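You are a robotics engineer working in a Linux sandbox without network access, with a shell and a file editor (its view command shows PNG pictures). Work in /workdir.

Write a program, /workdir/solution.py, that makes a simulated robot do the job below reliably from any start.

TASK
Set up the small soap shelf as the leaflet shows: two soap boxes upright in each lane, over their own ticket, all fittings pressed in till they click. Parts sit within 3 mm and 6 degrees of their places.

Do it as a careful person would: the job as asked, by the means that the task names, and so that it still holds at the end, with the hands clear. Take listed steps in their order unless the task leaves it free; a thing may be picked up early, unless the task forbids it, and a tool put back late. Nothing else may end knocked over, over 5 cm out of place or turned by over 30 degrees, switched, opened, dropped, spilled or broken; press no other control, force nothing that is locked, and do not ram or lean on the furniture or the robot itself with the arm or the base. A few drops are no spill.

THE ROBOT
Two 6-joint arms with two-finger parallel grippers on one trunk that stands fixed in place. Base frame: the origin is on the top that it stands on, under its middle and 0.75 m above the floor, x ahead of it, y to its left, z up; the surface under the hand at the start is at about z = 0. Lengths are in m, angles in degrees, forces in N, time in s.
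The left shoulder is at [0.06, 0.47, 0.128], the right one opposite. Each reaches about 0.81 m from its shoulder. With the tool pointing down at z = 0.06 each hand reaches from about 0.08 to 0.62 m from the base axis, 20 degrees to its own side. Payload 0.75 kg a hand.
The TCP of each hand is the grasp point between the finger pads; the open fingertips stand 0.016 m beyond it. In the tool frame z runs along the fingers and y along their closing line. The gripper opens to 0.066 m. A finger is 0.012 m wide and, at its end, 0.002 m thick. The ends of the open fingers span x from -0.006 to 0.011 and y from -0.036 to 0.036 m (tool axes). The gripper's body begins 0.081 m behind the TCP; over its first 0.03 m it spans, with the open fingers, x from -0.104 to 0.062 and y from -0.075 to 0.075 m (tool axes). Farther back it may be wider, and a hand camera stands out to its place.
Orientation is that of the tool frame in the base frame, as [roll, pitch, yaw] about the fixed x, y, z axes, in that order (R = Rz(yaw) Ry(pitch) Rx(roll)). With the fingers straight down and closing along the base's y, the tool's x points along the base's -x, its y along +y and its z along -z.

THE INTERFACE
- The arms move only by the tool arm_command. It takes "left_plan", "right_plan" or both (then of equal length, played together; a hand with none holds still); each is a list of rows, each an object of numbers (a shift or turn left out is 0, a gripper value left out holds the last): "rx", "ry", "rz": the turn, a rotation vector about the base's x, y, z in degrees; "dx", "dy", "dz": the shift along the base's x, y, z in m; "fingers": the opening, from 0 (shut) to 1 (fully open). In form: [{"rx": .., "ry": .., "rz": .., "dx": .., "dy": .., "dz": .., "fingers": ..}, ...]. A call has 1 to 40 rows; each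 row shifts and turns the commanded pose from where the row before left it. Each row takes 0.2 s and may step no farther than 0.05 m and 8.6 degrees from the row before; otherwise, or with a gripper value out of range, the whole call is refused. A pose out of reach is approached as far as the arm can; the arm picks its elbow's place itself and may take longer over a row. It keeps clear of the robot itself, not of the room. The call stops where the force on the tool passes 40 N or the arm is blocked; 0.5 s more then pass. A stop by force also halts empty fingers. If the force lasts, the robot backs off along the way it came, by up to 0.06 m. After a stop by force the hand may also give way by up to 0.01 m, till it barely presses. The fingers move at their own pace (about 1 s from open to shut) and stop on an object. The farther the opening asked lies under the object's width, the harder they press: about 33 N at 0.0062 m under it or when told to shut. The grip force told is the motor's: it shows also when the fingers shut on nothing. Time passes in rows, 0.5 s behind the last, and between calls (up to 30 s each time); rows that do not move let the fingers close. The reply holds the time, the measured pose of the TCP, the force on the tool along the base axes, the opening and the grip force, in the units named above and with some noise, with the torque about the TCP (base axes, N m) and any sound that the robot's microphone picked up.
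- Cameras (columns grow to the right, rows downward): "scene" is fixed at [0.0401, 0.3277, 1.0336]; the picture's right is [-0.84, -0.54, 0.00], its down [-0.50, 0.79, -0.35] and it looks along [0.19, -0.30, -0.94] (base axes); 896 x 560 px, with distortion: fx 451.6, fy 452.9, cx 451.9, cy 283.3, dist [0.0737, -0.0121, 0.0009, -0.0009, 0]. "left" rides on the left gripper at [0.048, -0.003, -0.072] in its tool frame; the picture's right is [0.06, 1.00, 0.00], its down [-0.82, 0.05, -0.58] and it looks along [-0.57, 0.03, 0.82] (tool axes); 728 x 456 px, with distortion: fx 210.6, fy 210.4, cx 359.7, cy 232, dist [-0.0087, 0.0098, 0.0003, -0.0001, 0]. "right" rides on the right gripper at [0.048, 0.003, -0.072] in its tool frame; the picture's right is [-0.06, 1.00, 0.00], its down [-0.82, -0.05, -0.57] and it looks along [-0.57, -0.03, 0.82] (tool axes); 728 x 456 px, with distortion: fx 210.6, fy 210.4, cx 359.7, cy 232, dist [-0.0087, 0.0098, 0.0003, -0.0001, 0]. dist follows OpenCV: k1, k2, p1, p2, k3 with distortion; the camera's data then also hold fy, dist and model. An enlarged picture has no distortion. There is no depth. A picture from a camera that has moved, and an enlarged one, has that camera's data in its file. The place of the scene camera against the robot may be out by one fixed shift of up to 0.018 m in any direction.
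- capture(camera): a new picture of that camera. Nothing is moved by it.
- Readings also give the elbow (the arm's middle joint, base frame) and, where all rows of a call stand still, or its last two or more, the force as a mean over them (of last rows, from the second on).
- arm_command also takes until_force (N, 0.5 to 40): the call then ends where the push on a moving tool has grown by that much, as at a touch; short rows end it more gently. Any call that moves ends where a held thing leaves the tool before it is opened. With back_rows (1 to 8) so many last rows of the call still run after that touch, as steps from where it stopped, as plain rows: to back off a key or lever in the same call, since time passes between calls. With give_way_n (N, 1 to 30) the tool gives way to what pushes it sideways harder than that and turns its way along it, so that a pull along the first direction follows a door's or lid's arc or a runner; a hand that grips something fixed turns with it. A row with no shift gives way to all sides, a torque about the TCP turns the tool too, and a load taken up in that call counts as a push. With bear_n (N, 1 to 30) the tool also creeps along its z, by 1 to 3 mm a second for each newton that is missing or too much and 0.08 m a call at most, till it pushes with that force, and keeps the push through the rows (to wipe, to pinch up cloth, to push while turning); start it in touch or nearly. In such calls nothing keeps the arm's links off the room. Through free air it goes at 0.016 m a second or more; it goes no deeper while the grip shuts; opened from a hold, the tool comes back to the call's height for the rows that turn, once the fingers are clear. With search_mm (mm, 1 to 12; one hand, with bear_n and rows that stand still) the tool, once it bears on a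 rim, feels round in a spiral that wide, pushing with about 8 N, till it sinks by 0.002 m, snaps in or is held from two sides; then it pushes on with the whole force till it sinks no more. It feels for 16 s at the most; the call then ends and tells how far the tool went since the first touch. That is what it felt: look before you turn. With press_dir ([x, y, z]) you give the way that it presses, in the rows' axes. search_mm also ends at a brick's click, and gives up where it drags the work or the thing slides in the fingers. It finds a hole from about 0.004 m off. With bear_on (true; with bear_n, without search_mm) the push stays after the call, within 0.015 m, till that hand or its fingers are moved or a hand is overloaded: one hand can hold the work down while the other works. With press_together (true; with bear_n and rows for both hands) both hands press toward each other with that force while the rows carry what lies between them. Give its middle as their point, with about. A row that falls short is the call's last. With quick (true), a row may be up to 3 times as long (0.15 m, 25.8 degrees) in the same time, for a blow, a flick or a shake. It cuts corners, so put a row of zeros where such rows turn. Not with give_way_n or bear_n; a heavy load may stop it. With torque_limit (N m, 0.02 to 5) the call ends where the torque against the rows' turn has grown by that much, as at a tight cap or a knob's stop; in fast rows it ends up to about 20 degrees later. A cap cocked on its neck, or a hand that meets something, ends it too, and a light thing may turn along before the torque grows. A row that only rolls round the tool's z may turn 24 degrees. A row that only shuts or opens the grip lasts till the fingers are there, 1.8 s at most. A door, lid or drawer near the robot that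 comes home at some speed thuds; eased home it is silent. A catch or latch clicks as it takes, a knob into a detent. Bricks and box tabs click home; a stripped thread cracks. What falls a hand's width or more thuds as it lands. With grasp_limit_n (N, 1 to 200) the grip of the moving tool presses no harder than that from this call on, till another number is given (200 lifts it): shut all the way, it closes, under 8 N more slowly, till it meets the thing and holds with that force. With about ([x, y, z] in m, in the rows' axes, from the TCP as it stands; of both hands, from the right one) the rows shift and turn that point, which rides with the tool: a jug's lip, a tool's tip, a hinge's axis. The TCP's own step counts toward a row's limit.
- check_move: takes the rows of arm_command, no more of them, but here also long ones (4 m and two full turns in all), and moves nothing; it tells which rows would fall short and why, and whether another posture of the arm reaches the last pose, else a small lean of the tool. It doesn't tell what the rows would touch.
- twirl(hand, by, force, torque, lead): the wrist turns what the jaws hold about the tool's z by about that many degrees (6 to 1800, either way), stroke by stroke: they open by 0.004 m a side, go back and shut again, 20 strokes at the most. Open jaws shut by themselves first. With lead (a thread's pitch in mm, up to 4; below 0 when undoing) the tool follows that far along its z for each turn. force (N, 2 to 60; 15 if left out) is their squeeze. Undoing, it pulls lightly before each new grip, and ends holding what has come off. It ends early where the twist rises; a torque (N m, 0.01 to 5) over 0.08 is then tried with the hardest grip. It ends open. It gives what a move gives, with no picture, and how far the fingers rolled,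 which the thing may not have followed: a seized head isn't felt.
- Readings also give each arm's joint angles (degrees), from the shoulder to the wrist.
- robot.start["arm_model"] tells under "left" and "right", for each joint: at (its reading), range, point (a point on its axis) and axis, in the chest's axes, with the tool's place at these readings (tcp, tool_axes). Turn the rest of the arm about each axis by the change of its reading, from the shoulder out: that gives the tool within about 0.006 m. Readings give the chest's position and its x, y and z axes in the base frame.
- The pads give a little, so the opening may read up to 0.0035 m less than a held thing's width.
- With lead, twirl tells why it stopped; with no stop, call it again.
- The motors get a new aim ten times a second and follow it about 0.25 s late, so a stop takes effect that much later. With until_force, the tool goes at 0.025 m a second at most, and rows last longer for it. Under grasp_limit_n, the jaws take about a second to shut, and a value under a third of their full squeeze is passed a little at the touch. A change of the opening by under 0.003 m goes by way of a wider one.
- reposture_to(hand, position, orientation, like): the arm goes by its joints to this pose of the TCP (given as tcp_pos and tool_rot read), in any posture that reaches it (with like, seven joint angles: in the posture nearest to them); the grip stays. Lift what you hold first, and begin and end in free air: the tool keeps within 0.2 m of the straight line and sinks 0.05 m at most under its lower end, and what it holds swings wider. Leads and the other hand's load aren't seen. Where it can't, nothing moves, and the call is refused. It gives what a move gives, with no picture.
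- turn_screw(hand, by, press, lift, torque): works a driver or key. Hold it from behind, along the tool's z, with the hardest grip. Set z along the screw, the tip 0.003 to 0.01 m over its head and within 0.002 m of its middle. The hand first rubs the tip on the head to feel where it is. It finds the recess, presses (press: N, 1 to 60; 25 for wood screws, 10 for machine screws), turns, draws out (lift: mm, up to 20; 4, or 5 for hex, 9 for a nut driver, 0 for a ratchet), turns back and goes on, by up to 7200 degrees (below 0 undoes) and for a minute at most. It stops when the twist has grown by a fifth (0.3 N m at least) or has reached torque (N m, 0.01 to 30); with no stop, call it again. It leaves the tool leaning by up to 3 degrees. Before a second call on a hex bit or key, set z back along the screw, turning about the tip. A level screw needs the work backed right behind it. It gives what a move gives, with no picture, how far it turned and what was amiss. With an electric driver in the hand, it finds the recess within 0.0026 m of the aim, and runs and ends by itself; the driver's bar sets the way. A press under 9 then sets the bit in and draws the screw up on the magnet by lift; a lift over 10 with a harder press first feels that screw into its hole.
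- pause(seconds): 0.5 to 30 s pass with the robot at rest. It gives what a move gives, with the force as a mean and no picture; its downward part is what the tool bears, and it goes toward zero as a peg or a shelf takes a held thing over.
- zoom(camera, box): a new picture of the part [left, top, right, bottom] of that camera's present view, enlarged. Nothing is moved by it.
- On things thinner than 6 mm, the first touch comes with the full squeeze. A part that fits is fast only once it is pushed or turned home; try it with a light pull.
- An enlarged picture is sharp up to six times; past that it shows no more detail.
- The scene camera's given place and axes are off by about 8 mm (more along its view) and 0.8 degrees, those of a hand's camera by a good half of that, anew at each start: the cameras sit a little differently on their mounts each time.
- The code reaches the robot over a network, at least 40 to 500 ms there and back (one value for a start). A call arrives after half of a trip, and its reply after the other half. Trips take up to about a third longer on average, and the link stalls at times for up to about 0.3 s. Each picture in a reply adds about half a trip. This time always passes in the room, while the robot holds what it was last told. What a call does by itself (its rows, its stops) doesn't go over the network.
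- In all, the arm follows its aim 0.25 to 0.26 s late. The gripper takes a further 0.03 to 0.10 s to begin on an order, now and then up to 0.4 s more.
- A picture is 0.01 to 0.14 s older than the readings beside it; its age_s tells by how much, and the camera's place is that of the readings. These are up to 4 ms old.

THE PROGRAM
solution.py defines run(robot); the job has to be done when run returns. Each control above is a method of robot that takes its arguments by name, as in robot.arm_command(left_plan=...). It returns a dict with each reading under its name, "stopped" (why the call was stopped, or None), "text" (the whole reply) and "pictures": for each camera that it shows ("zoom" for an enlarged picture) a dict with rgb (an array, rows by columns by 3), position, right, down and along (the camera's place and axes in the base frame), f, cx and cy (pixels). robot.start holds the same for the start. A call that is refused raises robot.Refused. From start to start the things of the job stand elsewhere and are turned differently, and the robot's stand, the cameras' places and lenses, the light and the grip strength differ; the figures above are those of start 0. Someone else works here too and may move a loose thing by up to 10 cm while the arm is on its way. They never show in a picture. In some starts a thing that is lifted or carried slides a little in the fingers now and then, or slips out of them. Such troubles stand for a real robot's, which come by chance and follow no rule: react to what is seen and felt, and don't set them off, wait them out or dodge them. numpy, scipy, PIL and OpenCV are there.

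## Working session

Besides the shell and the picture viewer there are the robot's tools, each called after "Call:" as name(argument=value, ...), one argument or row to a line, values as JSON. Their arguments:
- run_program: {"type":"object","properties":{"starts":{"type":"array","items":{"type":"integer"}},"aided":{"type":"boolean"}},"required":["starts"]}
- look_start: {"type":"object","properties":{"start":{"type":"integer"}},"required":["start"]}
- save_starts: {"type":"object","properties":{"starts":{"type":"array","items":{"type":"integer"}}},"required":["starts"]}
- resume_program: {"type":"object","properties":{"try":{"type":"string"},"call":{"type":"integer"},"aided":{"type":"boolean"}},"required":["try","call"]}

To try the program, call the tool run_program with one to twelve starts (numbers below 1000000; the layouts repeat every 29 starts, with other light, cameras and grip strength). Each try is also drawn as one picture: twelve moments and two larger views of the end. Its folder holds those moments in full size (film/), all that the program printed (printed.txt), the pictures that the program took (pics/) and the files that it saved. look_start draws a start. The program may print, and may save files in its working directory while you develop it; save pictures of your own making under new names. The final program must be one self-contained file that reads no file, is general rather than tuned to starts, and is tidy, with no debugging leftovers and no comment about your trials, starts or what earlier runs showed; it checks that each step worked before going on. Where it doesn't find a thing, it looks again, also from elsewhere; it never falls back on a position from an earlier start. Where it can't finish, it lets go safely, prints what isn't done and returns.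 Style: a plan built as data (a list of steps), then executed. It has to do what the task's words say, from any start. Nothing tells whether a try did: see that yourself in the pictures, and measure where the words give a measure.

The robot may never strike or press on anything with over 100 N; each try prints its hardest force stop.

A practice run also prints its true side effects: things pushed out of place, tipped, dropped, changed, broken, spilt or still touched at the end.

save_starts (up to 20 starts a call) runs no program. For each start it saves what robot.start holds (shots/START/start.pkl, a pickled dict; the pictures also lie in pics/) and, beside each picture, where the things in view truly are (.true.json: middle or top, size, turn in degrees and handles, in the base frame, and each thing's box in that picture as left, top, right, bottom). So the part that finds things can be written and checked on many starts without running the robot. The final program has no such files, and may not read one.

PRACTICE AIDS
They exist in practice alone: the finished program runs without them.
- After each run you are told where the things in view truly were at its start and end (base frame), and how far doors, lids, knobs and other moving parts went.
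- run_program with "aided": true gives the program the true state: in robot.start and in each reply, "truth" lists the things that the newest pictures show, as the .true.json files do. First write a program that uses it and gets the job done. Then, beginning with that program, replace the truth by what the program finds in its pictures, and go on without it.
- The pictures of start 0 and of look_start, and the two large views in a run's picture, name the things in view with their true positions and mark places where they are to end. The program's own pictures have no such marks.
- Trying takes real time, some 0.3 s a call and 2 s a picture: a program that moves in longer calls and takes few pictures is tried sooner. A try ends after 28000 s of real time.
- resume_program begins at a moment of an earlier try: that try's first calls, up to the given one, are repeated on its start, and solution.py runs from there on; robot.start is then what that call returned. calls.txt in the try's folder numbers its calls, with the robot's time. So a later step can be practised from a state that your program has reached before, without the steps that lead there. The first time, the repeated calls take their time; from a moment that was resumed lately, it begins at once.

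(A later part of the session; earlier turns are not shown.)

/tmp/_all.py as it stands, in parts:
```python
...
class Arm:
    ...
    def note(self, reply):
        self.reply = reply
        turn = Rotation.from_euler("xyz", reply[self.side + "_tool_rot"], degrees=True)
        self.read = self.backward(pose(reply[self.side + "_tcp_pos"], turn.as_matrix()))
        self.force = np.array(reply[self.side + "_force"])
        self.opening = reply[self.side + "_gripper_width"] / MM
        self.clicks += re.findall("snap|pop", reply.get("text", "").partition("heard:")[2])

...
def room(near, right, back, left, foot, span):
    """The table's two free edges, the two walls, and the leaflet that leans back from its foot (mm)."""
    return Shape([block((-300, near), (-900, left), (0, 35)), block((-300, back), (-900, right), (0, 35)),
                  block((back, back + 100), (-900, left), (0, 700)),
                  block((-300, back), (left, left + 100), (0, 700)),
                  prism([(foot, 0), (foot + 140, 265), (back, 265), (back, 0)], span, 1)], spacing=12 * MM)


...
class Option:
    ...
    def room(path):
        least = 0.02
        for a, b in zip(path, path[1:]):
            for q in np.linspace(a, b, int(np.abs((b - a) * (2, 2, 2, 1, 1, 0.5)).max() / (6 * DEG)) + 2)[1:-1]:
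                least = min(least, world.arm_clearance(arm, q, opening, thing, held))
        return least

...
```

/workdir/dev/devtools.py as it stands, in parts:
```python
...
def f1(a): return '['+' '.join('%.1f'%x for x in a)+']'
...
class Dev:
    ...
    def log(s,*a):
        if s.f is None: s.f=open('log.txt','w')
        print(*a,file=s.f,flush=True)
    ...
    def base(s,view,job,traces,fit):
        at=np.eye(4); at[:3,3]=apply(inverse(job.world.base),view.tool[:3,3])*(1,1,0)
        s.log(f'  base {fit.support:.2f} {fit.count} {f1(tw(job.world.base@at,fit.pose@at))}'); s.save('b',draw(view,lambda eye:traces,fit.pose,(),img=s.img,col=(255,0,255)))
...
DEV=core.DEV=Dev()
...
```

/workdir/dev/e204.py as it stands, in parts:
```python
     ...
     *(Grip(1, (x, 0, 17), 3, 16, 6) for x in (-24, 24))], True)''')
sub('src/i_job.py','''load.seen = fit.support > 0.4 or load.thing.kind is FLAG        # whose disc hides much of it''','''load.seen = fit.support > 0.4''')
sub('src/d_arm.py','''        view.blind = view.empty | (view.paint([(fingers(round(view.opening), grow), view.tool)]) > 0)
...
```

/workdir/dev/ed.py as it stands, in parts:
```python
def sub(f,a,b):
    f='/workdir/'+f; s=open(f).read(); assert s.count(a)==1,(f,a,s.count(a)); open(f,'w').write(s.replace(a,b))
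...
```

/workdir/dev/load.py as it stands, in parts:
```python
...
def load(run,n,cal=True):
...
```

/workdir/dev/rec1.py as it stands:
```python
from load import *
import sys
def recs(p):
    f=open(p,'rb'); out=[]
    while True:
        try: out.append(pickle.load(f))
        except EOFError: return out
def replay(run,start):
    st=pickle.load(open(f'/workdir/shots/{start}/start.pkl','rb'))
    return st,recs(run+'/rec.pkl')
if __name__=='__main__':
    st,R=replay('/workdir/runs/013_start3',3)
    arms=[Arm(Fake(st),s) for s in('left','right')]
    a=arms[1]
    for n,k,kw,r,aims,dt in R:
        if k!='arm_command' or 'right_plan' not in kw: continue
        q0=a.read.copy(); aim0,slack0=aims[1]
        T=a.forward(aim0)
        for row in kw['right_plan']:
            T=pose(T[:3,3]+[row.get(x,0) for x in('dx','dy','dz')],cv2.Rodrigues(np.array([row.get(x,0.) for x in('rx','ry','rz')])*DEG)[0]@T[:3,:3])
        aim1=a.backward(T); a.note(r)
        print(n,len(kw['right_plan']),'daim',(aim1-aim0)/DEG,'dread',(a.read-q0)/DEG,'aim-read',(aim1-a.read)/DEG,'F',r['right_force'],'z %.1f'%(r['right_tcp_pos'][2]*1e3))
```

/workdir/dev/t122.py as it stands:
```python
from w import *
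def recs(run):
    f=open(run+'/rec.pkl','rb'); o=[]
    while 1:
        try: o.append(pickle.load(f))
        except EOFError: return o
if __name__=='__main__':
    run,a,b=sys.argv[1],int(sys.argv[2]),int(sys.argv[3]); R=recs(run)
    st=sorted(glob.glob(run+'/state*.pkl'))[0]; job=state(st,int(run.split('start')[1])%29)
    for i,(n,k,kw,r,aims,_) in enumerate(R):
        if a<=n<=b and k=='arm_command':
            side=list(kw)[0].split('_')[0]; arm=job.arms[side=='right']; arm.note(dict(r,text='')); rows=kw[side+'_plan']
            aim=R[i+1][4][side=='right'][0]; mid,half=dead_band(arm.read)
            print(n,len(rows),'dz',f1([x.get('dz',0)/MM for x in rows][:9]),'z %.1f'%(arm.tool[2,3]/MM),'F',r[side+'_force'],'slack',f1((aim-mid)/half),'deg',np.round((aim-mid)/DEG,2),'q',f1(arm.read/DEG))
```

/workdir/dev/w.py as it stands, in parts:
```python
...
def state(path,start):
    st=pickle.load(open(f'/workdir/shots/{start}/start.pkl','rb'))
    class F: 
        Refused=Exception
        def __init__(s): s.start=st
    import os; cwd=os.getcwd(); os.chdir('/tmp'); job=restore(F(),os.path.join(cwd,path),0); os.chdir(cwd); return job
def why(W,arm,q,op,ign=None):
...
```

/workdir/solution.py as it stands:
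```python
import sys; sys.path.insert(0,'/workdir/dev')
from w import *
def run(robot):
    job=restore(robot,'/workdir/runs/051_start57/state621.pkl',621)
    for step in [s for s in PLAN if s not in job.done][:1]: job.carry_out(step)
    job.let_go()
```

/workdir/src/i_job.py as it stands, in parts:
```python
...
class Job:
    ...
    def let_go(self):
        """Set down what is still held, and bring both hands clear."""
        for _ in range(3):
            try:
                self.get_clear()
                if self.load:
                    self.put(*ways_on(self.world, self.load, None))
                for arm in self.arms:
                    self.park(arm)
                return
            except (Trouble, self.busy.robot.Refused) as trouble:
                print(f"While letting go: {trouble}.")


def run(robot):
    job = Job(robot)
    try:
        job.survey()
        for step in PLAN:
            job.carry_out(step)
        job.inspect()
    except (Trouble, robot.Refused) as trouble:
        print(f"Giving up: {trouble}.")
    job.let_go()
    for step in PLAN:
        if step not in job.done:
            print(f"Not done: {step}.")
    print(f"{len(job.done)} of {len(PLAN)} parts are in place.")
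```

```bash
cd /workdir/dev; python3 - <<'EOF'
from ed import *
sub('src/i_job.py','''    except (Trouble, robot.Refused) as trouble:
        print(f"Giving up: {trouble}.")''','''    except Exception as trouble:        # whatever it is, the hands must still get clear
        print(f"Giving up: {trouble}.")
        DEV.crash()''')
sub('src/i_job.py','except (Trouble, self.busy.robot.Refused) as trouble:','except Exception as trouble:')
EOF
cat >> devtools.py <<'EOF'
def _crash(s):
    import traceback; s.log(traceback.format_exc())
Dev.crash=_crash
EOF
grep -h "blocked" ../runs/*/log.txt | grep TROUBLE | cut -c1-200; grep -l "blocked" ../runs/*/log.txt; python3 - <<'EOF'
import sys; sys.path.insert(0,'/workdir/dev')
from t122 import *
R=recs('../runs/051_start57')
for n,k,kw,r,aims,_ in R:
    if n in(115,116,117): print(n,k,len(kw.get('left_plan',[])),r['stopped'],r['left_tcp_pos'],r['left_tool_rot'],r['left_force'],r['left_joint angles'] if 'left_joint angles' in r else r.keys())
job=state('../runs/051_start57/state115.pkl',28); a=job.arms[0]
r=[x for x in R if x[0]==116][0]; a.note(dict(r[3],text='')); print(f1(a.joints/DEG), why(job.world,a,a.joints,66,None))
print([f1([x.get(k,0)*(1000 if k[0]=='d' else 1) for k in('dx','dy','dz','rx','ry','rz')]) for x in r[2]['left_plan']])
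EOF
grep -n "def why" -A14 w.py
```

```text
  TROUBLE at call 554: the left arm stopped: stopped in row 2 (left hand): the arm was blocked (upper arm on something outside); the commanded pose is now the measured one; open 66.1 tips [215.3 295.3
  TROUBLE at call 559: the left arm stopped: stopped in row 12 (left hand): the arm was blocked; the commanded pose is now the measured one; open 66.1 tips [116.4 327.3 160.9]
  TROUBLE at call 564: the left arm stopped: stopped in row 12 (left hand): the arm was blocked (upper arm on something outside); the commanded pose is now the measured one; open 66.1 tips [46.6 280.7
  TROUBLE at call 571: the left arm stopped: stopped in row 11 (left hand): the arm was blocked; the commanded pose is now the measured one; open 66.1 tips [86.7 347.9 141.9]
  TROUBLE at call 584: the left arm stopped: stopped in row 10 (left hand): the arm was blocked (upper arm on something outside); the commanded pose is now the measured one; open 66.1 tips [-24.9 345.
  TROUBLE at call 589: the left arm stopped: stopped in row 6 (left hand): the arm was blocked (upper arm on something outside); the commanded pose is now the measured one; open 66.1 tips [-43.5 291.5
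  TROUBLE at call 606: the left arm stopped: stopped in row 4 (left hand): the arm was blocked (upper arm on something outside); the commanded pose is now the measured one; open 66.1 tips [-4.0 296.6 
  TROUBLE at call 116: stopped in row 13 (left hand): the arm was blocked (arm near the robot's body); open 65.9 tips [175.6 366.7 88.6]
../runs/016_start3/log.txt
../runs/051_start57/log.txt
115 arm_command 8 None [0.2254, 0.1148, 0.095] [-178.0, 2.3, 31.3] [-0.1, 0.0, -3.2] [63.8, 12.0, 0.0, 100.4, 2.5, 69.4, -86.0]
116 arm_command 15 stopped in row 13 (left hand): the arm was blocked (arm near the robot's body); the commanded pose is now the measured one [0.1685, 0.3631, 0.1053] [-161.2, -2.7, 53.7] [0.5, -0.2, -3.5] [44.5, -20.7, 0.0, 137.6, 0.0, 82.1, -81.5]
117 arm_command 1 None [0.1685, 0.363, 0.1057] [-161.2, -2.7, 53.7] [1.6, -0.5, -3.8] [44.5, -20.8, 0.0, 137.5, 0.0, 82.2, -81.5]
[46.0 -20.2 137.2 -2.1 80.4 -79.8] []
['[-0.4 0.4 21.2 -0.0 0.1 -0.2]', '[-0.6 1.0 21.5 -0.0 0.0 -0.2]', '[2.2 38.7 2.0 2.5 0.9 3.2]', '[-1.4 38.4 0.5 2.5 1.0 3.2]', '[-5.0 37.7 -1.0 2.4 1.1 3.2]', '[-8.3 36.7 -2.5 2.4 1.2 3.2]', '[-11.5 35.2 -4.1 2.3 1.3 3.2]', '[-14.4 33.3 -5.6 2.3 1.4 3.2]', '[-17.1 31.2 -7.1 2.2 1.4 3.2]', '[1.0 -0.9 -22.5 0.7 0.6 0.1]', '[-0.0 0.0 -18.7 0.0 -0.0 0.2]', '[0.2 0.3 -18.7 0.1 -0.1 0.1]', '[0.0 0.0 0.0 0.0 0.0 0.0]', '[0.0 0.0 0.0 0.0 0.0 0.0]', '[0.0 0.0 0.0 0.0 0.0 0.0]']
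9:def why(W,arm,q,op,ign=None):
10-    tool=arm.forward(q); o=[]
11-    for nm,shape in(('fingers',fingers(op)),*((f'body{i}',Shape([b],5*MM)) for i,b in enumerate(BODY))):
12-      for (n,b),m in zip(list(zip(('room','stand','base'),W.fixed))+[(t.kind.name,t.body) for t in W.things if t is not ign],[10,8,1]+[1 if t.fitted else 4 for t in W.things if t is not ign]):
13-        g=gap((shape,tool),b)
14-        if g<(m+2)*MM: o.append((nm,n,round(g/MM)))
15-    elbow,corner=arm.elbow(q); wrist = tool[:3, 3] - tool[:3, 2] * HAND
16-    l1=np.linspace(arm.shoulder, elbow, 10); l2=np.linspace(elbow, wrist + unit(elbow - wrist) * 0.105, 8)
17-    for n,g in(('upper',gripper(op).nearest(apply(inverse(tool),l1),.1)-.025),('fore',gripper(op).nearest(apply(inverse(tool),l2),.1)-.025),('elbow',W.room.nearest(np.r_[l1,l2,[corner]],.1)-.045),('clutter',gripper(op).nearest(apply(inverse(tool),W.clutter),.1)-.006),('table',apply(tool,gripper(op).corners)[:,2].min()-.002)):
18-        if g<.002: o.append((n,round(g/MM)))
19-    return o
20-def explain(W,opts,k=8):
21-    for o in sorted(opts,key=lambda o:o.strain)[:k]: print('  ',o.arm.side,o.hold.grip.tips,round(o.strain,1),round(o.cost,1),slant(o.way[-1]@o.hold.tool),[why(W,o.arm,o.arm.backward(w@o.hold.tool),o.opening,o.thing) for w in (o.way[-1],o.way[0])])
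22-def pic_of(run):
23-    """call number -> picture number"""
```

```bash
cd /workdir/dev; cat whole.py; cp whole.py ../solution.py; rm -rf /tmp/src_053; cp -r ../src /tmp/src_053
```

```text
import sys; sys.path.insert(0,'/workdir/dev')
from devtools import *
def run(robot):
    init=Job.__init__
    def spy(s,r): init(s,r); DEV.job=s
    Job.__init__=spy
    core.run(Counted(robot)); print('cpu',round(time.process_time()))
```

Call:
run_program(
  starts=[29,30,31,32,33,34,35,37,38,81],
)

```text
start 29: the program ran to its end; ended at 1116 s after 601 calls; force stops 0; side effects: none; picture: runs/053_start29/film.png
truly, at the start (base frame, m): slotted shelf base middle [0.33, -0.019, 0.011], turned -90.0 degrees; lavender soap box middle [0.294, -0.375, 0.026], turned 21.0 degrees; lavender soap box middle [0.274, -0.288, 0.026], turned -55.0 degrees; olive soap box middle [0.404, -0.235, 0.026], turned 16.0 degrees; olive soap box middle [0.181, -0.235, 0.026], turned 59.0 degrees; orange soap box middle [0.403, -0.379, 0.026], turned -178.0 degrees; orange soap box middle [0.125, -0.002, 0.026], turned 143.0 degrees; lane divider middle [0.143, 0.122, 0.023], turned 163.0 degrees; lane divider middle [0.296, 0.225, 0.023], turned -61.0 degrees; lane divider middle [0.324, 0.343, 0.023], turned 91.0 degrees; lane divider middle [0.429, 0.247, 0.023], turned 39.0 degrees; front fence middle [0.579, 0.316, 0.014], turned 127.0 degrees; back stop middle [0.106, 0.297, 0.028], turned 116.0 degrees; lavender price ticket middle [0.46, 0.13, 0.016], turned -96.0 degrees; front fence middle [0.203, 0.302, 0.014], turned 61.0 degrees; back stop middle [0.157, 0.341, 0.014], turned 28.0 degrees
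truly, at the end (base frame, m): slotted shelf base middle [0.33, -0.019, 0.011], turned -90.0 degrees; lavender soap box middle [0.31, 0.065, 0.047], turned 90.0 degrees; lavender soap box middle [0.343, 0.067, 0.047], turned -90.0 degrees; olive soap box middle [0.344, -0.019, 0.047], turned 89.0 degrees; olive soap box middle [0.311, -0.019, 0.047], turned 90.0 degrees; orange soap box middle [0.344, -0.102, 0.047], turned -91.0 degrees; orange soap box middle [0.312, -0.102, 0.047], turned -90.0 degrees; lane divider middle [0.344, -0.061, 0.037], turned 90.0 degrees; lane divider middle [0.345, -0.145, 0.037], turned 90.0 degrees; lane divider middle [0.343, 0.023, 0.037], turned -90.0 degrees; lane divider middle [0.343, 0.107, 0.037], turned 90.0 degrees; front fence middle [0.294, -0.103, 0.028], turned -89.0 degrees; back stop middle [0.375, -0.102, 0.042], turned -89.0 degrees; lavender price ticket middle [0.264, 0.065, 0.029], turned -90.0 degrees; front fence middle [0.294, -0.019, 0.028], turned 90.0 degrees; back stop middle [0.374, 0.066, 0.042], turned -90.0 degrees
At the divider at -42, 14 mm on the base: the divider has met the rim of its slot.
20 of 20 parts are in place.
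cpu 107

start 30: the program ran to its end; ended at 1124 s after 589 calls; force stops 0; side effects: none; picture: runs/053_start30/film.png
truly, at the start (base frame, m): slotted shelf base middle [0.374, 0.033, 0.011], turned -90.0 degrees; lavender soap box middle [0.125, 0.029, 0.026], turned -160.0 degrees; lavender soap box middle [0.139, -0.177, 0.026], turned -32.0 degrees; olive soap box middle [0.617, -0.261, 0.026], turned 94.0 degrees; olive soap box middle [0.205, -0.297, 0.026], turned -145.0 degrees; orange soap box middle [0.314, -0.264, 0.026], turned 45.0 degrees; orange soap box middle [0.452, -0.18, 0.026], turned -92.0 degrees; lane divider middle [0.222, 0.054, 0.023], turned 148.0 degrees; lane divider middle [0.387, 0.359, 0.023], turned -115.0 degrees; lane divider middle [0.323, 0.419, 0.023], turned 89.0 degrees; lane divider middle [0.276, 0.542, 0.023], turned 138.0 degrees; front fence middle [0.199, 0.271, 0.014], turned -12.0 degrees; back stop middle [0.645, 0.422, 0.028], turned 135.0 degrees; lavender price ticket middle [0.485, 0.312, 0.016], turned -144.0 degrees; front fence middle [0.371, 0.481, 0.014], turned -85.0 degrees; back stop middle [0.202, 0.372, 0.028], turned -120.0 degrees
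truly, at the end (base frame, m): slotted shelf base middle [0.374, 0.033, 0.011], turned -90.0 degrees; lavender soap box middle [0.357, 0.117, 0.047], turned 90.0 degrees; lavender soap box middle [0.389, 0.118, 0.047], turned -90.0 degrees; olive soap box middle [0.389, 0.034, 0.047], turned 90.0 degrees; olive soap box middle [0.358, 0.033, 0.047], turned -90.0 degrees; orange soap box middle [0.356, -0.05, 0.047], turned 90.0 degrees; orange soap box middle [0.388, -0.051, 0.047], turned -92.0 degrees; lane divider middle [0.388, -0.009, 0.037], turned 90.0 degrees; lane divider middle [0.388, 0.159, 0.037], turned -90.0 degrees; lane divider middle [0.388, 0.075, 0.037], turned 90.0 degrees; lane divider middle [0.388, -0.093, 0.037], turned -90.0 degrees; front fence middle [0.338, -0.051, 0.028], turned 90.0 degrees; back stop middle [0.419, -0.051, 0.042], turned -90.0 degrees; lavender price ticket middle [0.309, 0.118, 0.03], turned -90.0 degrees; front fence middle [0.338, 0.033, 0.028], turned -90.0 degrees; back stop middle [0.419, 0.117, 0.042], turned -90.0 degrees
At the orange box at 84, 13.5 mm on the base: the orange box has slid in the fingers.
20 of 20 parts are in place.
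cpu 128

start 31: the program ran to its end; ended at 913 s after 516 calls; force stops 0; side effects: none; picture: runs/053_start31/film.png
truly, at the start (base frame, m): slotted shelf base middle [0.24, 0.037, 0.011], turned -160.0 degrees; lavender soap box middle [0.463, -0.243, 0.026], turned -72.0 degrees; lavender soap box middle [0.371, -0.397, 0.026], turned -177.0 degrees; olive soap box middle [0.39, -0.156, 0.026], turned -105.0 degrees; olive soap box middle [0.591, -0.274, 0.026], turned 50.0 degrees; orange soap box middle [0.253, -0.318, 0.026], turned 4.0 degrees; orange soap box middle [0.215, -0.248, 0.026], turned -14.0 degrees; lane divider middle [0.138, 0.267, 0.023], turned 13.0 degrees; lane divider middle [0.428, 0.454, 0.023], turned 175.0 degrees; lane divider middle [0.372, 0.371, 0.023], turned -159.0 degrees; lane divider middle [0.257, 0.408, 0.023], turned -57.0 degrees; front fence middle [0.476, 0.022, 0.014], turned -77.0 degrees; back stop middle [0.559, 0.314, 0.028], turned -134.0 degrees; lavender price ticket middle [0.43, 0.26, 0.016], turned -38.0 degrees; front fence middle [0.619, 0.385, 0.014], turned 80.0 degrees; back stop middle [0.555, 0.463, 0.028], turned -114.0 degrees
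truly, at the end (base frame, m): slotted shelf base middle [0.24, 0.037, 0.011], turned -160.0 degrees; lavender soap box middle [0.314, 0.083, 0.047], turned 20.0 degrees; lavender soap box middle [0.326, 0.053, 0.047], turned -161.0 degrees; olive soap box middle [0.234, 0.055, 0.047], turned 19.0 degrees; olive soap box middle [0.245, 0.025, 0.047], turned -160.0 degrees; orange soap box middle [0.166, -0.004, 0.047], turned -160.0 degrees; orange soap box middle [0.157, 0.027, 0.047], turned 20.0 degrees; lane divider middle [0.363, 0.066, 0.037], turned 20.0 degrees; lane divider middle [0.284, 0.038, 0.037], turned 19.0 degrees; lane divider middle [0.205, 0.01, 0.037], turned -161.0 degrees; lane divider middle [0.126, -0.018, 0.037], turned -161.0 degrees; back stop middle [0.176, -0.033, 0.042], turned -161.0 degrees; lavender price ticket middle [0.297, 0.127, 0.03], turned -160.0 degrees; front fence middle [0.228, 0.071, 0.028], turned -161.0 degrees; back stop middle [0.334, 0.024, 0.042], turned -160.0 degrees; olive price ticket middle [0.218, 0.099, 0.03], turned -161.0 degrees
20 of 20 parts are in place.
cpu 101

start 32: the program ran to its end; ended at 1506 s after 657 calls; force stops 0; side effects: none; picture: runs/053_start32/film.png
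truly, at the start (base frame, m): slotted shelf base middle [0.378, 0.05, 0.011], turned -90.0 degrees; lavender soap box middle [0.594, -0.257, 0.026], turned 88.0 degrees; lavender soap box middle [0.405, -0.165, 0.026], turned -42.0 degrees; olive soap box middle [0.404, -0.355, 0.026], turned -1.0 degrees; olive soap box middle [0.101, -0.174, 0.026], turned 101.0 degrees; orange soap box middle [0.303, -0.302, 0.026], turned -59.0 degrees; orange soap box middle [0.222, -0.002, 0.026], turned -173.0 degrees; lane divider middle [0.216, 0.204, 0.023], turned 46.0 degrees; lane divider middle [0.258, 0.347, 0.023], turned -31.0 degrees; lane divider middle [0.25, 0.471, 0.023], turned -114.0 degrees; lane divider middle [0.413, 0.541, 0.023], turned -1.0 degrees; front fence middle [0.5, 0.141, 0.014], turned 71.0 degrees; back stop middle [0.595, 0.309, 0.028], turned -131.0 degrees; lavender price ticket middle [0.43, 0.258, 0.016], turned -141.0 degrees; front fence middle [0.637, 0.506, 0.014], turned 107.0 degrees; back stop middle [0.555, 0.402, 0.028], turned -117.0 degrees
truly, at the end (base frame, m): slotted shelf base middle [0.378, 0.05, 0.011], turned -90.0 degrees; lavender soap box middle [0.392, 0.133, 0.047], turned -90.0 degrees; lavender soap box middle [0.359, 0.134, 0.047], turned 90.0 degrees; olive soap box middle [0.393, 0.049, 0.047], turned 90.0 degrees; olive soap box middle [0.36, 0.051, 0.047], turned 91.0 degrees; orange soap box middle [0.393, -0.034, 0.047], turned 90.0 degrees; orange soap box middle [0.362, -0.035, 0.047], turned -90.0 degrees; lane divider middle [0.392, 0.176, 0.037], turned 90.0 degrees; lane divider middle [0.392, 0.008, 0.037], turned -90.0 degrees; lane divider middle [0.392, 0.092, 0.037], turned -90.0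 degrees; lane divider middle [0.392, -0.076, 0.037], turned 90.0 degrees; front fence middle [0.342, 0.134, 0.028], turned 90.0 degrees; back stop middle [0.422, -0.034, 0.042], turned -90.0 degrees; lavender price ticket middle [0.313, 0.134, 0.03], turned -90.0 degrees; front fence middle [0.342, -0.034, 0.028], turned 90.0 degrees; back stop middle [0.423, 0.134, 0.042], turned -90.0 degrees
At the front fence at 0, -36 mm on the base: the front fence is not where it was.
At the lavender box at -84, -18 mm on the base: the lavender box has slid in the fingers.
At the olive box at 0, 13.5 mm on the base: the olive box has slid in the fingers.
At the back stop at -84, 44.4 mm on the base: the back stop has slid in the fingers.
20 of 20 parts are in place.
cpu 162

start 33: the program ran to its end; ended at 1374 s after 754 calls; force stops 0; side effects: none; picture: runs/053_start33/film.png
truly, at the start (base frame, m): slotted shelf base middle [0.398, 0.059, 0.011], turned -88.0 degrees; lavender soap box middle [0.272, -0.352, 0.026], turned -48.0 degrees; lavender soap box middle [0.4, -0.33, 0.026], turned 118.0 degrees; olive soap box middle [0.194, -0.189, 0.026], turned 168.0 degrees; olive soap box middle [0.139, 0.021, 0.026], turned -149.0 degrees; orange soap box middle [0.565, -0.245, 0.026], turned 85.0 degrees; orange soap box middle [0.227, -0.06, 0.026], turned -163.0 degrees; lane divider middle [0.283, 0.277, 0.023], turned -101.0 degrees; lane divider middle [0.402, 0.327, 0.023], turned -166.0 degrees; lane divider middle [0.294, 0.465, 0.023], turned -11.0 degrees; lane divider middle [0.156, 0.138, 0.023], turned 67.0 degrees; front fence middle [0.606, 0.309, 0.014], turned 167.0 degrees; back stop middle [0.488, 0.376, 0.028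], turned -15.0 degrees; lavender price ticket middle [0.243, 0.035, 0.016], turned 19.0 degrees; front fence middle [0.461, 0.464, 0.014], turned -103.0 degrees; back stop middle [0.492, 0.302, 0.028], turned 69.0 degrees
truly, at the end (base frame, m): slotted shelf base middle [0.398, 0.059, 0.011], turned -88.0 degrees; lavender soap box middle [0.41, 0.143, 0.047], turned 91.0 degrees; lavender soap box middle [0.377, 0.142, 0.047], turned -88.0 degrees; olive soap box middle [0.412, 0.061, 0.047], turned -88.0 degrees; olive soap box middle [0.379, 0.058, 0.047], turned 92.0 degrees; orange soap box middle [0.416, -0.025, 0.047], turned 92.0 degrees; orange soap box middle [0.386, -0.025, 0.047], turned -88.0 degrees; lane divider middle [0.408, 0.186, 0.037], turned -88.0 degrees; lane divider middle [0.416, -0.066, 0.037], turned 92.0 degrees; lane divider middle [0.411, 0.102, 0.037], turned -88.0 degrees; lane divider middle [0.414, 0.018, 0.037], turned -88.0 degrees; front fence middle [0.365, -0.026, 0.028], turned 93.0 degrees; back stop middle [0.44, 0.145, 0.042], turned -88.0 degrees; lavender price ticket middle [0.33, 0.141, 0.03], turned -88.0 degrees; front fence middle [0.362, 0.058, 0.028], turned 92.0 degrees; back stop middle [0.445, -0.023, 0.042], turned -88.0 degrees
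20 of 20 parts are in place.
cpu 134

start 34: the program ran to its end; ended at 1231 s after 694 calls; force stops 0; side effects: none; picture: runs/053_start34/film.png
truly, at the start (base frame, m): slotted shelf base middle [0.378, 0.05, 0.011], turned -90.0 degrees; lavender soap box middle [0.354, -0.292, 0.026], turned -106.0 degrees; lavender soap box middle [0.298, -0.379, 0.026], turned 170.0 degrees; olive soap box middle [0.273, -0.225, 0.026], turned -36.0 degrees; olive soap box middle [0.248, -0.118, 0.026], turned 86.0 degrees; orange soap box middle [0.512, -0.339, 0.026], turned 91.0 degrees; orange soap box middle [0.445, -0.283, 0.026], turned -86.0 degrees; lane divider middle [0.176, 0.13, 0.023], turned 56.0 degrees; lane divider middle [0.562, 0.396, 0.023], turned 0.0 degrees; lane divider middle [0.408, 0.349, 0.023], turned 135.0 degrees; lane divider middle [0.233, 0.479, 0.023], turned 148.0 degrees; front fence middle [0.445, 0.253, 0.014], turned -162.0 degrees; back stop middle [0.314, 0.439, 0.028], turned 2.0 degrees; lavender price ticket middle [0.507, 0.022, 0.016], turned -25.0 degrees; front fence middle [0.475, 0.546, 0.014], turned -161.0 degrees; back stop middle [0.494, 0.344, 0.028], turned -61.0 degrees
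truly, at the end (base frame, m): slotted shelf base middle [0.378, 0.05, 0.011], turned -90.0 degrees; lavender soap box middle [0.392, 0.134, 0.047], turned -90.0 degrees; lavender soap box middle [0.36, 0.134, 0.047], turned 90.0 degrees; olive soap box middle [0.391, 0.051, 0.047], turned -92.0 degrees; olive soap box middle [0.358, 0.05, 0.047], turned -90.0 degrees; orange soap box middle [0.358, -0.033, 0.047], turned 90.0 degrees; orange soap box middle [0.39, -0.032, 0.047], turned -90.0 degrees; lane divider middle [0.392, 0.092, 0.037], turned 90.0 degrees; lane divider middle [0.392, 0.008, 0.037], turned 90.0 degrees; lane divider middle [0.392, 0.176, 0.037], turned 90.0 degrees; lane divider middle [0.392, -0.076, 0.037], turned -90.0 degrees; front fence middle [0.342, -0.034, 0.028], turned -90.0 degrees; back stop middle [0.422, 0.05, 0.042], turned -90.0 degrees; lavender price ticket middle [0.313, 0.134, 0.03], turned -89.0 degrees; front fence middle [0.342, 0.134, 0.028], turned 90.0 degrees; back stop middle [0.422, 0.134, 0.042], turned -90.0 degrees
At the lavender box at -84, -18 mm on the base: the hand has met something on its way down.
At the lavender box at -84, -18 mm on the base: the lavender box has slid in the fingers.
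At the orange box at 84, -18 mm on the base: the orange box has slid in the fingers.
20 of 20 parts are in place.
cpu 152

start 35: the program ran to its end; ended at 1342 s after 685 calls; force stops 0; side effects: none; picture: runs/053_start35/film.png
truly, at the start (base frame, m): slotted shelf base middle [0.403, 0.045, 0.011], turned -90.0 degrees; lavender soap box middle [0.187, -0.335, 0.026], turned 91.0 degrees; lavender soap box middle [0.452, -0.197, 0.026], turned -66.0 degrees; olive soap box middle [0.183, -0.177, 0.026], turned 18.0 degrees; olive soap box middle [0.366, -0.204, 0.026], turned -116.0 degrees; orange soap box middle [0.461, -0.3, 0.026], turned 154.0 degrees; orange soap box middle [0.579, -0.247, 0.026], turned 4.0 degrees; lane divider middle [0.222, 0.234, 0.023], turned -89.0 degrees; lane divider middle [0.459, 0.253, 0.023], turned -80.0 degrees; lane divider middle [0.223, 0.169, 0.023], turned 70.0 degrees; lane divider middle [0.332, 0.46, 0.023], turned 95.0 degrees; front fence middle [0.166, 0.32, 0.014], turned 4.0 degrees; back stop middle [0.574, 0.499, 0.028], turned 88.0 degrees; lavender price ticket middle [0.339, 0.252, 0.016], turned -179.0 degrees; front fence middle [0.518, 0.515, 0.014], turned -98.0 degrees; back stop middle [0.618, 0.31, 0.028], turned -3.0 degrees
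truly, at the end (base frame, m): slotted shelf base middle [0.402, 0.045, 0.011], turned -90.0 degrees; lavender soap box middle [0.417, 0.129, 0.047], turned 91.0 degrees; lavender soap box middle [0.386, 0.13, 0.047], turned -90.0 degrees; olive soap box middle [0.416, 0.043, 0.047], turned -90.0 degrees; olive soap box middle [0.384, 0.045, 0.047], turned 89.0 degrees; orange soap box middle [0.384, -0.038, 0.047], turned -90.0 degrees; orange soap box middle [0.417, -0.038, 0.047], turned 88.0 degrees; lane divider middle [0.416, -0.081, 0.037], turned 90.0 degrees; lane divider middle [0.416, 0.087, 0.037], turned -90.0 degrees; lane divider middle [0.416, 0.003, 0.037], turned -90.0 degrees; lane divider middle [0.416, 0.171, 0.037], turned 90.0 degrees; front fence middle [0.366, -0.039, 0.028], turned 90.0 degrees; back stop middle [0.447, 0.045, 0.042], turned -90.0 degrees; lavender price ticket middle [0.338, 0.129, 0.03], turned -89.0 degrees; front fence middle [0.366, 0.129, 0.028], turned 90.0 degrees; back stop middle [0.447, -0.039, 0.042], turned -90.0 degrees
At the lavender box at -84, -18 mm on the base: stopped in row 1 (right hand): the held thing left the tool.
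20 of 20 parts are in place.
cpu 142

start 37: the program ran to its end; ended at 1182 s after 637 calls; force stops 0; side effects: none; picture: runs/053_start37/film.png
truly, at the start (base frame, m): slotted shelf base middle [0.34, -0.032, 0.011], turned -86.0 degrees; lavender soap box middle [0.189, -0.137, 0.026], turned 133.0 degrees; lavender soap box middle [0.137, 0.067, 0.026], turned -73.0 degrees; olive soap box middle [0.513, -0.272, 0.026], turned -132.0 degrees; olive soap box middle [0.417, -0.29, 0.026], turned -46.0 degrees; orange soap box middle [0.255, -0.359, 0.026], turned -61.0 degrees; orange soap box middle [0.218, -0.261, 0.026], turned 15.0 degrees; lane divider middle [0.232, 0.425, 0.023], turned -65.0 degrees; lane divider middle [0.141, 0.185, 0.023], turned 44.0 degrees; lane divider middle [0.221, 0.318, 0.023], turned -66.0 degrees; lane divider middle [0.458, 0.351, 0.023], turned -177.0 degrees; front fence middle [0.386, 0.351, 0.014], turned -84.0 degrees; back stop middle [0.64, 0.394, 0.028], turned -4.0 degrees; lavender price ticket middle [0.329, 0.188, 0.016], turned -113.0 degrees; front fence middle [0.412, 0.185, 0.014], turned -171.0 degrees; back stop middle [0.539, 0.321, 0.028], turned 128.0 degrees
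truly, at the end (base frame, m): slotted shelf base middle [0.34, -0.032, 0.011], turned -86.0 degrees; lavender soap box middle [0.316, 0.05, 0.047], turned 94.0 degrees; lavender soap box middle [0.347, 0.052, 0.047], turned -84.0 degrees; olive soap box middle [0.353, -0.032, 0.047], turned -88.0 degrees; olive soap box middle [0.321, -0.032, 0.047], turned 94.0 degrees; orange soap box middle [0.357, -0.115, 0.047], turned 94.0 degrees; orange soap box middle [0.326, -0.117, 0.047], turned 93.0 degrees; lane divider middle [0.362, -0.157, 0.037], turned -86.0 degrees; lane divider middle [0.345, 0.094, 0.037], turned 94.0 degrees; lane divider middle [0.351, 0.011, 0.037], turned -86.0 degrees; lane divider middle [0.356, -0.073, 0.037], turned -86.0 degrees; front fence middle [0.298, 0.049, 0.028], turned -86.0 degrees; back stop middle [0.39, -0.113, 0.042], turned -86.0 degrees; lavender price ticket middle [0.269, 0.047, 0.03], turned -85.0 degrees; front fence middle [0.304, -0.035, 0.028], turned 94.0 degrees; back stop middle [0.384, -0.029, 0.042], turned -86.0 degrees
At the lavender box at -84, -18 mm on the base: the lavender box is not where it was.
20 of 20 parts are in place.
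cpu 122

start 38: the program ran to its end; ended at 1129 s after 627 calls; force stops 0; side effects: none; picture: runs/053_start38/film.png
truly, at the start (base frame, m): slotted shelf base middle [0.394, 0.167, 0.011], turned -88.0 degrees; lavender soap box middle [0.122, -0.251, 0.026], turned 34.0 degrees; lavender soap box middle [0.344, -0.149, 0.026], turned 178.0 degrees; olive soap box middle [0.269, -0.253, 0.026], turned 44.0 degrees; olive soap box middle [0.495, -0.062, 0.026], turned -119.0 degrees; orange soap box middle [0.148, -0.034, 0.026], turned -137.0 degrees; orange soap box middle [0.247, -0.103, 0.026], turned -10.0 degrees; lane divider middle [0.236, 0.381, 0.023], turned 166.0 degrees; lane divider middle [0.217, 0.151, 0.023], turned -9.0 degrees; lane divider middle [0.336, 0.451, 0.023], turned 104.0 degrees; lane divider middle [0.513, 0.49, 0.023], turned 14.0 degrees; front fence middle [0.446, 0.388, 0.014], turned -59.0 degrees; back stop middle [0.359, 0.359, 0.028], turned -5.0 degrees; lavender price ticket middle [0.517, 0.287, 0.016], turned -101.0 degrees; front fence middle [0.399, 0.63, 0.014], turned 100.0 degrees; back stop middle [0.597, 0.614, 0.028], turned -20.0 degrees
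truly, at the end (base frame, m): slotted shelf base middle [0.394, 0.167, 0.011], turned -88.0 degrees; lavender soap box middle [0.405, 0.251, 0.047], turned 93.0 degrees; lavender soap box middle [0.373, 0.251, 0.047], turned -88.0 degrees; olive soap box middle [0.376, 0.167, 0.047], turned 92.0 degrees; olive soap box middle [0.409, 0.168, 0.047], turned -88.0 degrees; orange soap box middle [0.379, 0.083, 0.047], turned -88.0 degrees; orange soap box middle [0.41, 0.084, 0.047], turned -87.0 degrees; lane divider middle [0.406, 0.21, 0.037], turned -88.0 degrees; lane divider middle [0.413, 0.042, 0.037], turned -88.0 degrees; lane divider middle [0.403, 0.294, 0.037], turned 92.0 degrees; lane divider middle [0.409, 0.126, 0.037], turned 92.0 degrees; front fence middle [0.358, 0.166, 0.028], turned 92.0 degrees; back stop middle [0.435, 0.253, 0.042], turned -88.0 degrees; lavender price ticket middle [0.326, 0.249, 0.03], turned -88.0 degrees; front fence middle [0.361, 0.082, 0.028], turned 92.0 degrees; back stop middle [0.438, 0.169, 0.042], turned -88.0 degrees
At the lavender box at -84, 13.5 mm on the base: stopped in row 18 (right hand): the held thing left the tool.
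At the lavender box at -84, 13.5 mm on the base: the lavender box has slid in the fingers.
20 of 20 parts are in place.
cpu 119

start 81: the program ran to its end; ended at 1077 s after 376 calls; force stops 0; side effects: none; picture: runs/053_start81/film.png
truly, at the start (base frame, m): slotted shelf base middle [0.378, 0.15, 0.011], turned -90.0 degrees; lavender soap box middle [0.126, -0.072, 0.026], turned -82.0 degrees; lavender soap box middle [0.385, -0.188, 0.026], turned 136.0 degrees; olive soap box middle [0.58, -0.2, 0.026], turned 104.0 degrees; olive soap box middle [0.283, -0.203, 0.026], turned 2.0 degrees; orange soap box middle [0.369, -0.049, 0.026], turned 169.0 degrees; orange soap box middle [0.2, 0.017, 0.026], turned -20.0 degrees; lane divider middle [0.213, 0.329, 0.023], turned -83.0 degrees; lane divider middle [0.391, 0.38, 0.023], turned 110.0 degrees; lane divider middle [0.256, 0.636, 0.023], turned -105.0 degrees; lane divider middle [0.214, 0.569, 0.023], turned -103.0 degrees; front fence middle [0.617, 0.401, 0.014], turned -169.0 degrees; back stop middle [0.646, 0.473, 0.028], turned -107.0 degrees; lavender price ticket middle [0.507, 0.212, 0.016], turned 50.0 degrees; front fence middle [0.493, 0.493, 0.014], turned -77.0 degrees; back stop middle [0.387, 0.669, 0.028], turned -60.0 degrees
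truly, at the end (base frame, m): slotted shelf base middle [0.378, 0.15, 0.011], turned -90.0 degrees; lavender soap box middle [0.126, -0.072, 0.026], turned -82.0 degrees; lavender soap box middle [0.385, -0.188, 0.026], turned 136.0 degrees; olive soap box middle [0.58, -0.2, 0.026], turned 104.0 degrees; olive soap box middle [0.283, -0.203, 0.026], turned 2.0 degrees; orange soap box middle [0.369, -0.049, 0.026], turned 169.0 degrees; orange soap box middle [0.2, 0.017, 0.026], turned -20.0 degrees; lane divider middle [0.392, 0.192, 0.037], turned -90.0 degrees; lane divider middle [0.392, 0.276, 0.037], turned 90.0 degrees; lane divider middle [0.392, 0.024, 0.037], turned 90.0 degrees; lane divider middle [0.392, 0.108, 0.037], turned -90.0 degrees; front fence middle [0.673, 0.385, 0.014], turned -168.0 degrees; back stop middle [0.646, 0.473, 0.028], turned -107.0 degrees; lavender price ticket middle [0.507, 0.212, 0.016], turned 50.0 degrees; front fence middle [0.342, 0.15, 0.028], turned -90.0 degrees; back stop middle [0.387, 0.669, 0.028], turned -60.0 degrees
At the front fence at 84, -36 mm on the base: the front fence is not where it was.
At the front fence at 84, -36 mm on the base: no front fence can be brought to its place.
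At the front fence at 84, -36 mm on the base: no front fence can be brought to its place.
At the front fence at 84, -36 mm on the base: no front fence can be brought to its place.
At the front fence at 84, -36 mm on the base: no front fence can be brought to its place.
At the front fence at 84, -36 mm on the base: no front fence can be brought to its place.
At the front fence at 84, -36 mm on the base: no front fence can be brought to its place.
At the front fence at 84, -36 mm on the base: no front fence can be brought to its place.
At the front fence at 84, -36 mm on the base: no front fence can be brought to its place.
At the front fence at 84, -36 mm on the base: no front fence can be brought to its place.
Giving up: the front fence at 84, -36 mm on the base could not be placed.
Not done: the front fence at 84, -36 mm on the base.
Not done: the lavender box at -84, -18 mm on the base.
Not done: the olive box at 0, -18 mm on the base.
Not done: the orange box at 84, -18 mm on the base.
Not done: the lavender box at -84, 13.5 mm on the base.
Not done: the olive box at 0, 13.5 mm on the base.
Not done: the orange box at 84, 13.5 mm on the base.
Not done: the back stop at -84, 44.4 mm on the base.
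Not done: the back stop at 0, 44.4 mm on the base.
Not done: the back stop at 84, 44.4 mm on the base.
Not done: the lavender ticket at -84, -64.7 mm on the base.
Not done: the olive ticket at 0, -64.7 mm on the base.
Not done: the orange ticket at 84, -64.7 mm on the base.
Not done: the flag at 134.5, -64.7 mm on the base.
6 of 20 parts are in place.
cpu 418
```

```bash
cd /workdir/dev; tail -32 ../runs/053_start81/log.txt | cut -c1-200 | head -16; ls ../runs/053_start81/state*; python3 - <<'EOF'
from w import *
job=state(sorted(glob.glob('../runs/053_start81/state*.pkl'),key=os.path.getmtime)[-1],23); W=job.world
for s in W.room.solids: print(np.round(s.corners.min(0)/MM),np.round(s.corners.max(0)/MM))
print(f1(W.base[:3,3]/MM))
EOF
ls ../runs/053_start81/pics | tail -5; ls ../runs/053_start81/film
```

```text
  TROUBLE at call 190: the front fence is not where it was; open 65.5 tips [599.7 392.0 64.2]
  world: wanting [] [('front fence', '[677.4 382.9 13.5]', 'up')]
  TROUBLE at call 200: no front fence can be brought to its place; open 65.5 tips [640.5 479.5 148.4]
  world: wanting [] []
  TROUBLE at call 210: no front fence can be brought to its place; open 65.5 tips [518.8 304.3 129.8]
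  world: wanting [] []
  TROUBLE at call 220: no front fence can be brought to its place; open 65.5 tips [554.0 407.2 162.7]
  world: wanting ['flag'] []
  world: wanting ['flag'] []
  world: wanting [] [('flag', '[594.7 -121.6 51.9]', 'up')]
  TROUBLE at call 295: no front fence can be brought to its place; open 65.5 tips [359.2 407.5 290.0]
  world: wanting ['front fence'] []
  world: wanting [] [('front fence', '[677.2 382.2 13.5]', 'up')]
  TROUBLE at call 313: no front fence can be brought to its place; open 65.5 tips [544.6 411.2 163.3]
  world: wanting [] []
  TROUBLE at call 324: no front fence can be brought to its place; open 65.5 tips [614.5 488.8 165.6]
../runs/053_start81/state119.pkl
../runs/053_start81/state137.pkl
../runs/053_start81/state156.pkl
../runs/053_start81/state172.pkl
../runs/053_start81/state188.pkl
../runs/053_start81/state81.pkl
../runs/053_start81/state99.pkl
[-300. -900.    0.] [-20. 750.  35.]
[-300. -900.    0.] [ 750. -535.   35.]
[ 750. -900.    0.] [850. 750. 700.]
[-300.  750.    0.] [750. 850. 700.]
[550. -60.   0.] [750. 365. 265.]
[382.9 146.6 0.0]
419_left.png
421_left.json
421_left.png
423_left.json
423_left.png
00_0s.png
01_23s.png
02_59s.png
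03_87s.png
04_137s.png
05_205s.png
06_286s.png
07_355s.png
08_558s.png
09_697s.png
10_971s.png
11_1077s.png
```

View /workdir/runs/053_start81/film.png

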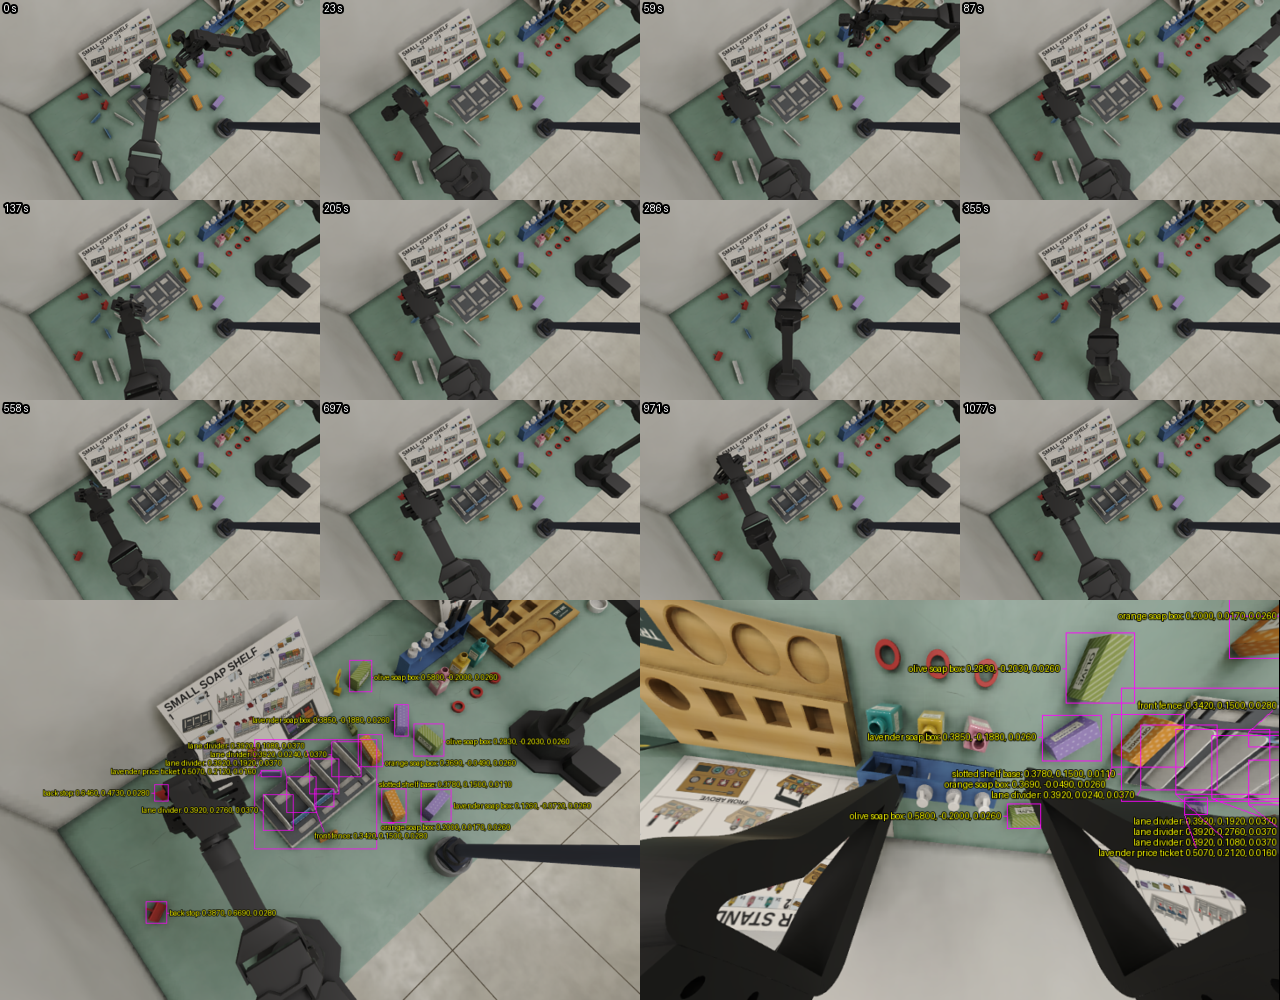

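```bash
cd /workdir/dev; python3 - <<'EOF'
from w import *
import json
P=sorted(glob.glob('../runs/053_start81/pics/*_left.json'))
c=[]
for p in P:
    j=json.load(open(p)); pos=np.array(j['position']); d=np.array([.673,.385,.014])-pos
    cs=d@np.array(j['along'])/np.linalg.norm(d)
    if cs>.6 and np.linalg.norm(d)<.33: c.append((np.linalg.norm(d),p))
c=[p for _,p in sorted(c)[:12]][::3]; print(c)
ims=[cv2.imread(p[:-4]+'png') for p in c]
cv2.imwrite('/tmp/sheet.png',np.vstack([np.hstack(ims[:2]),np.hstack(ims[2:4])]))
EOF
```

```text
['../runs/053_start81/pics/226_left.json', '../runs/053_start81/pics/352_left.json', '../runs/053_start81/pics/208_left.json', '../runs/053_start81/pics/270_left.json']
```

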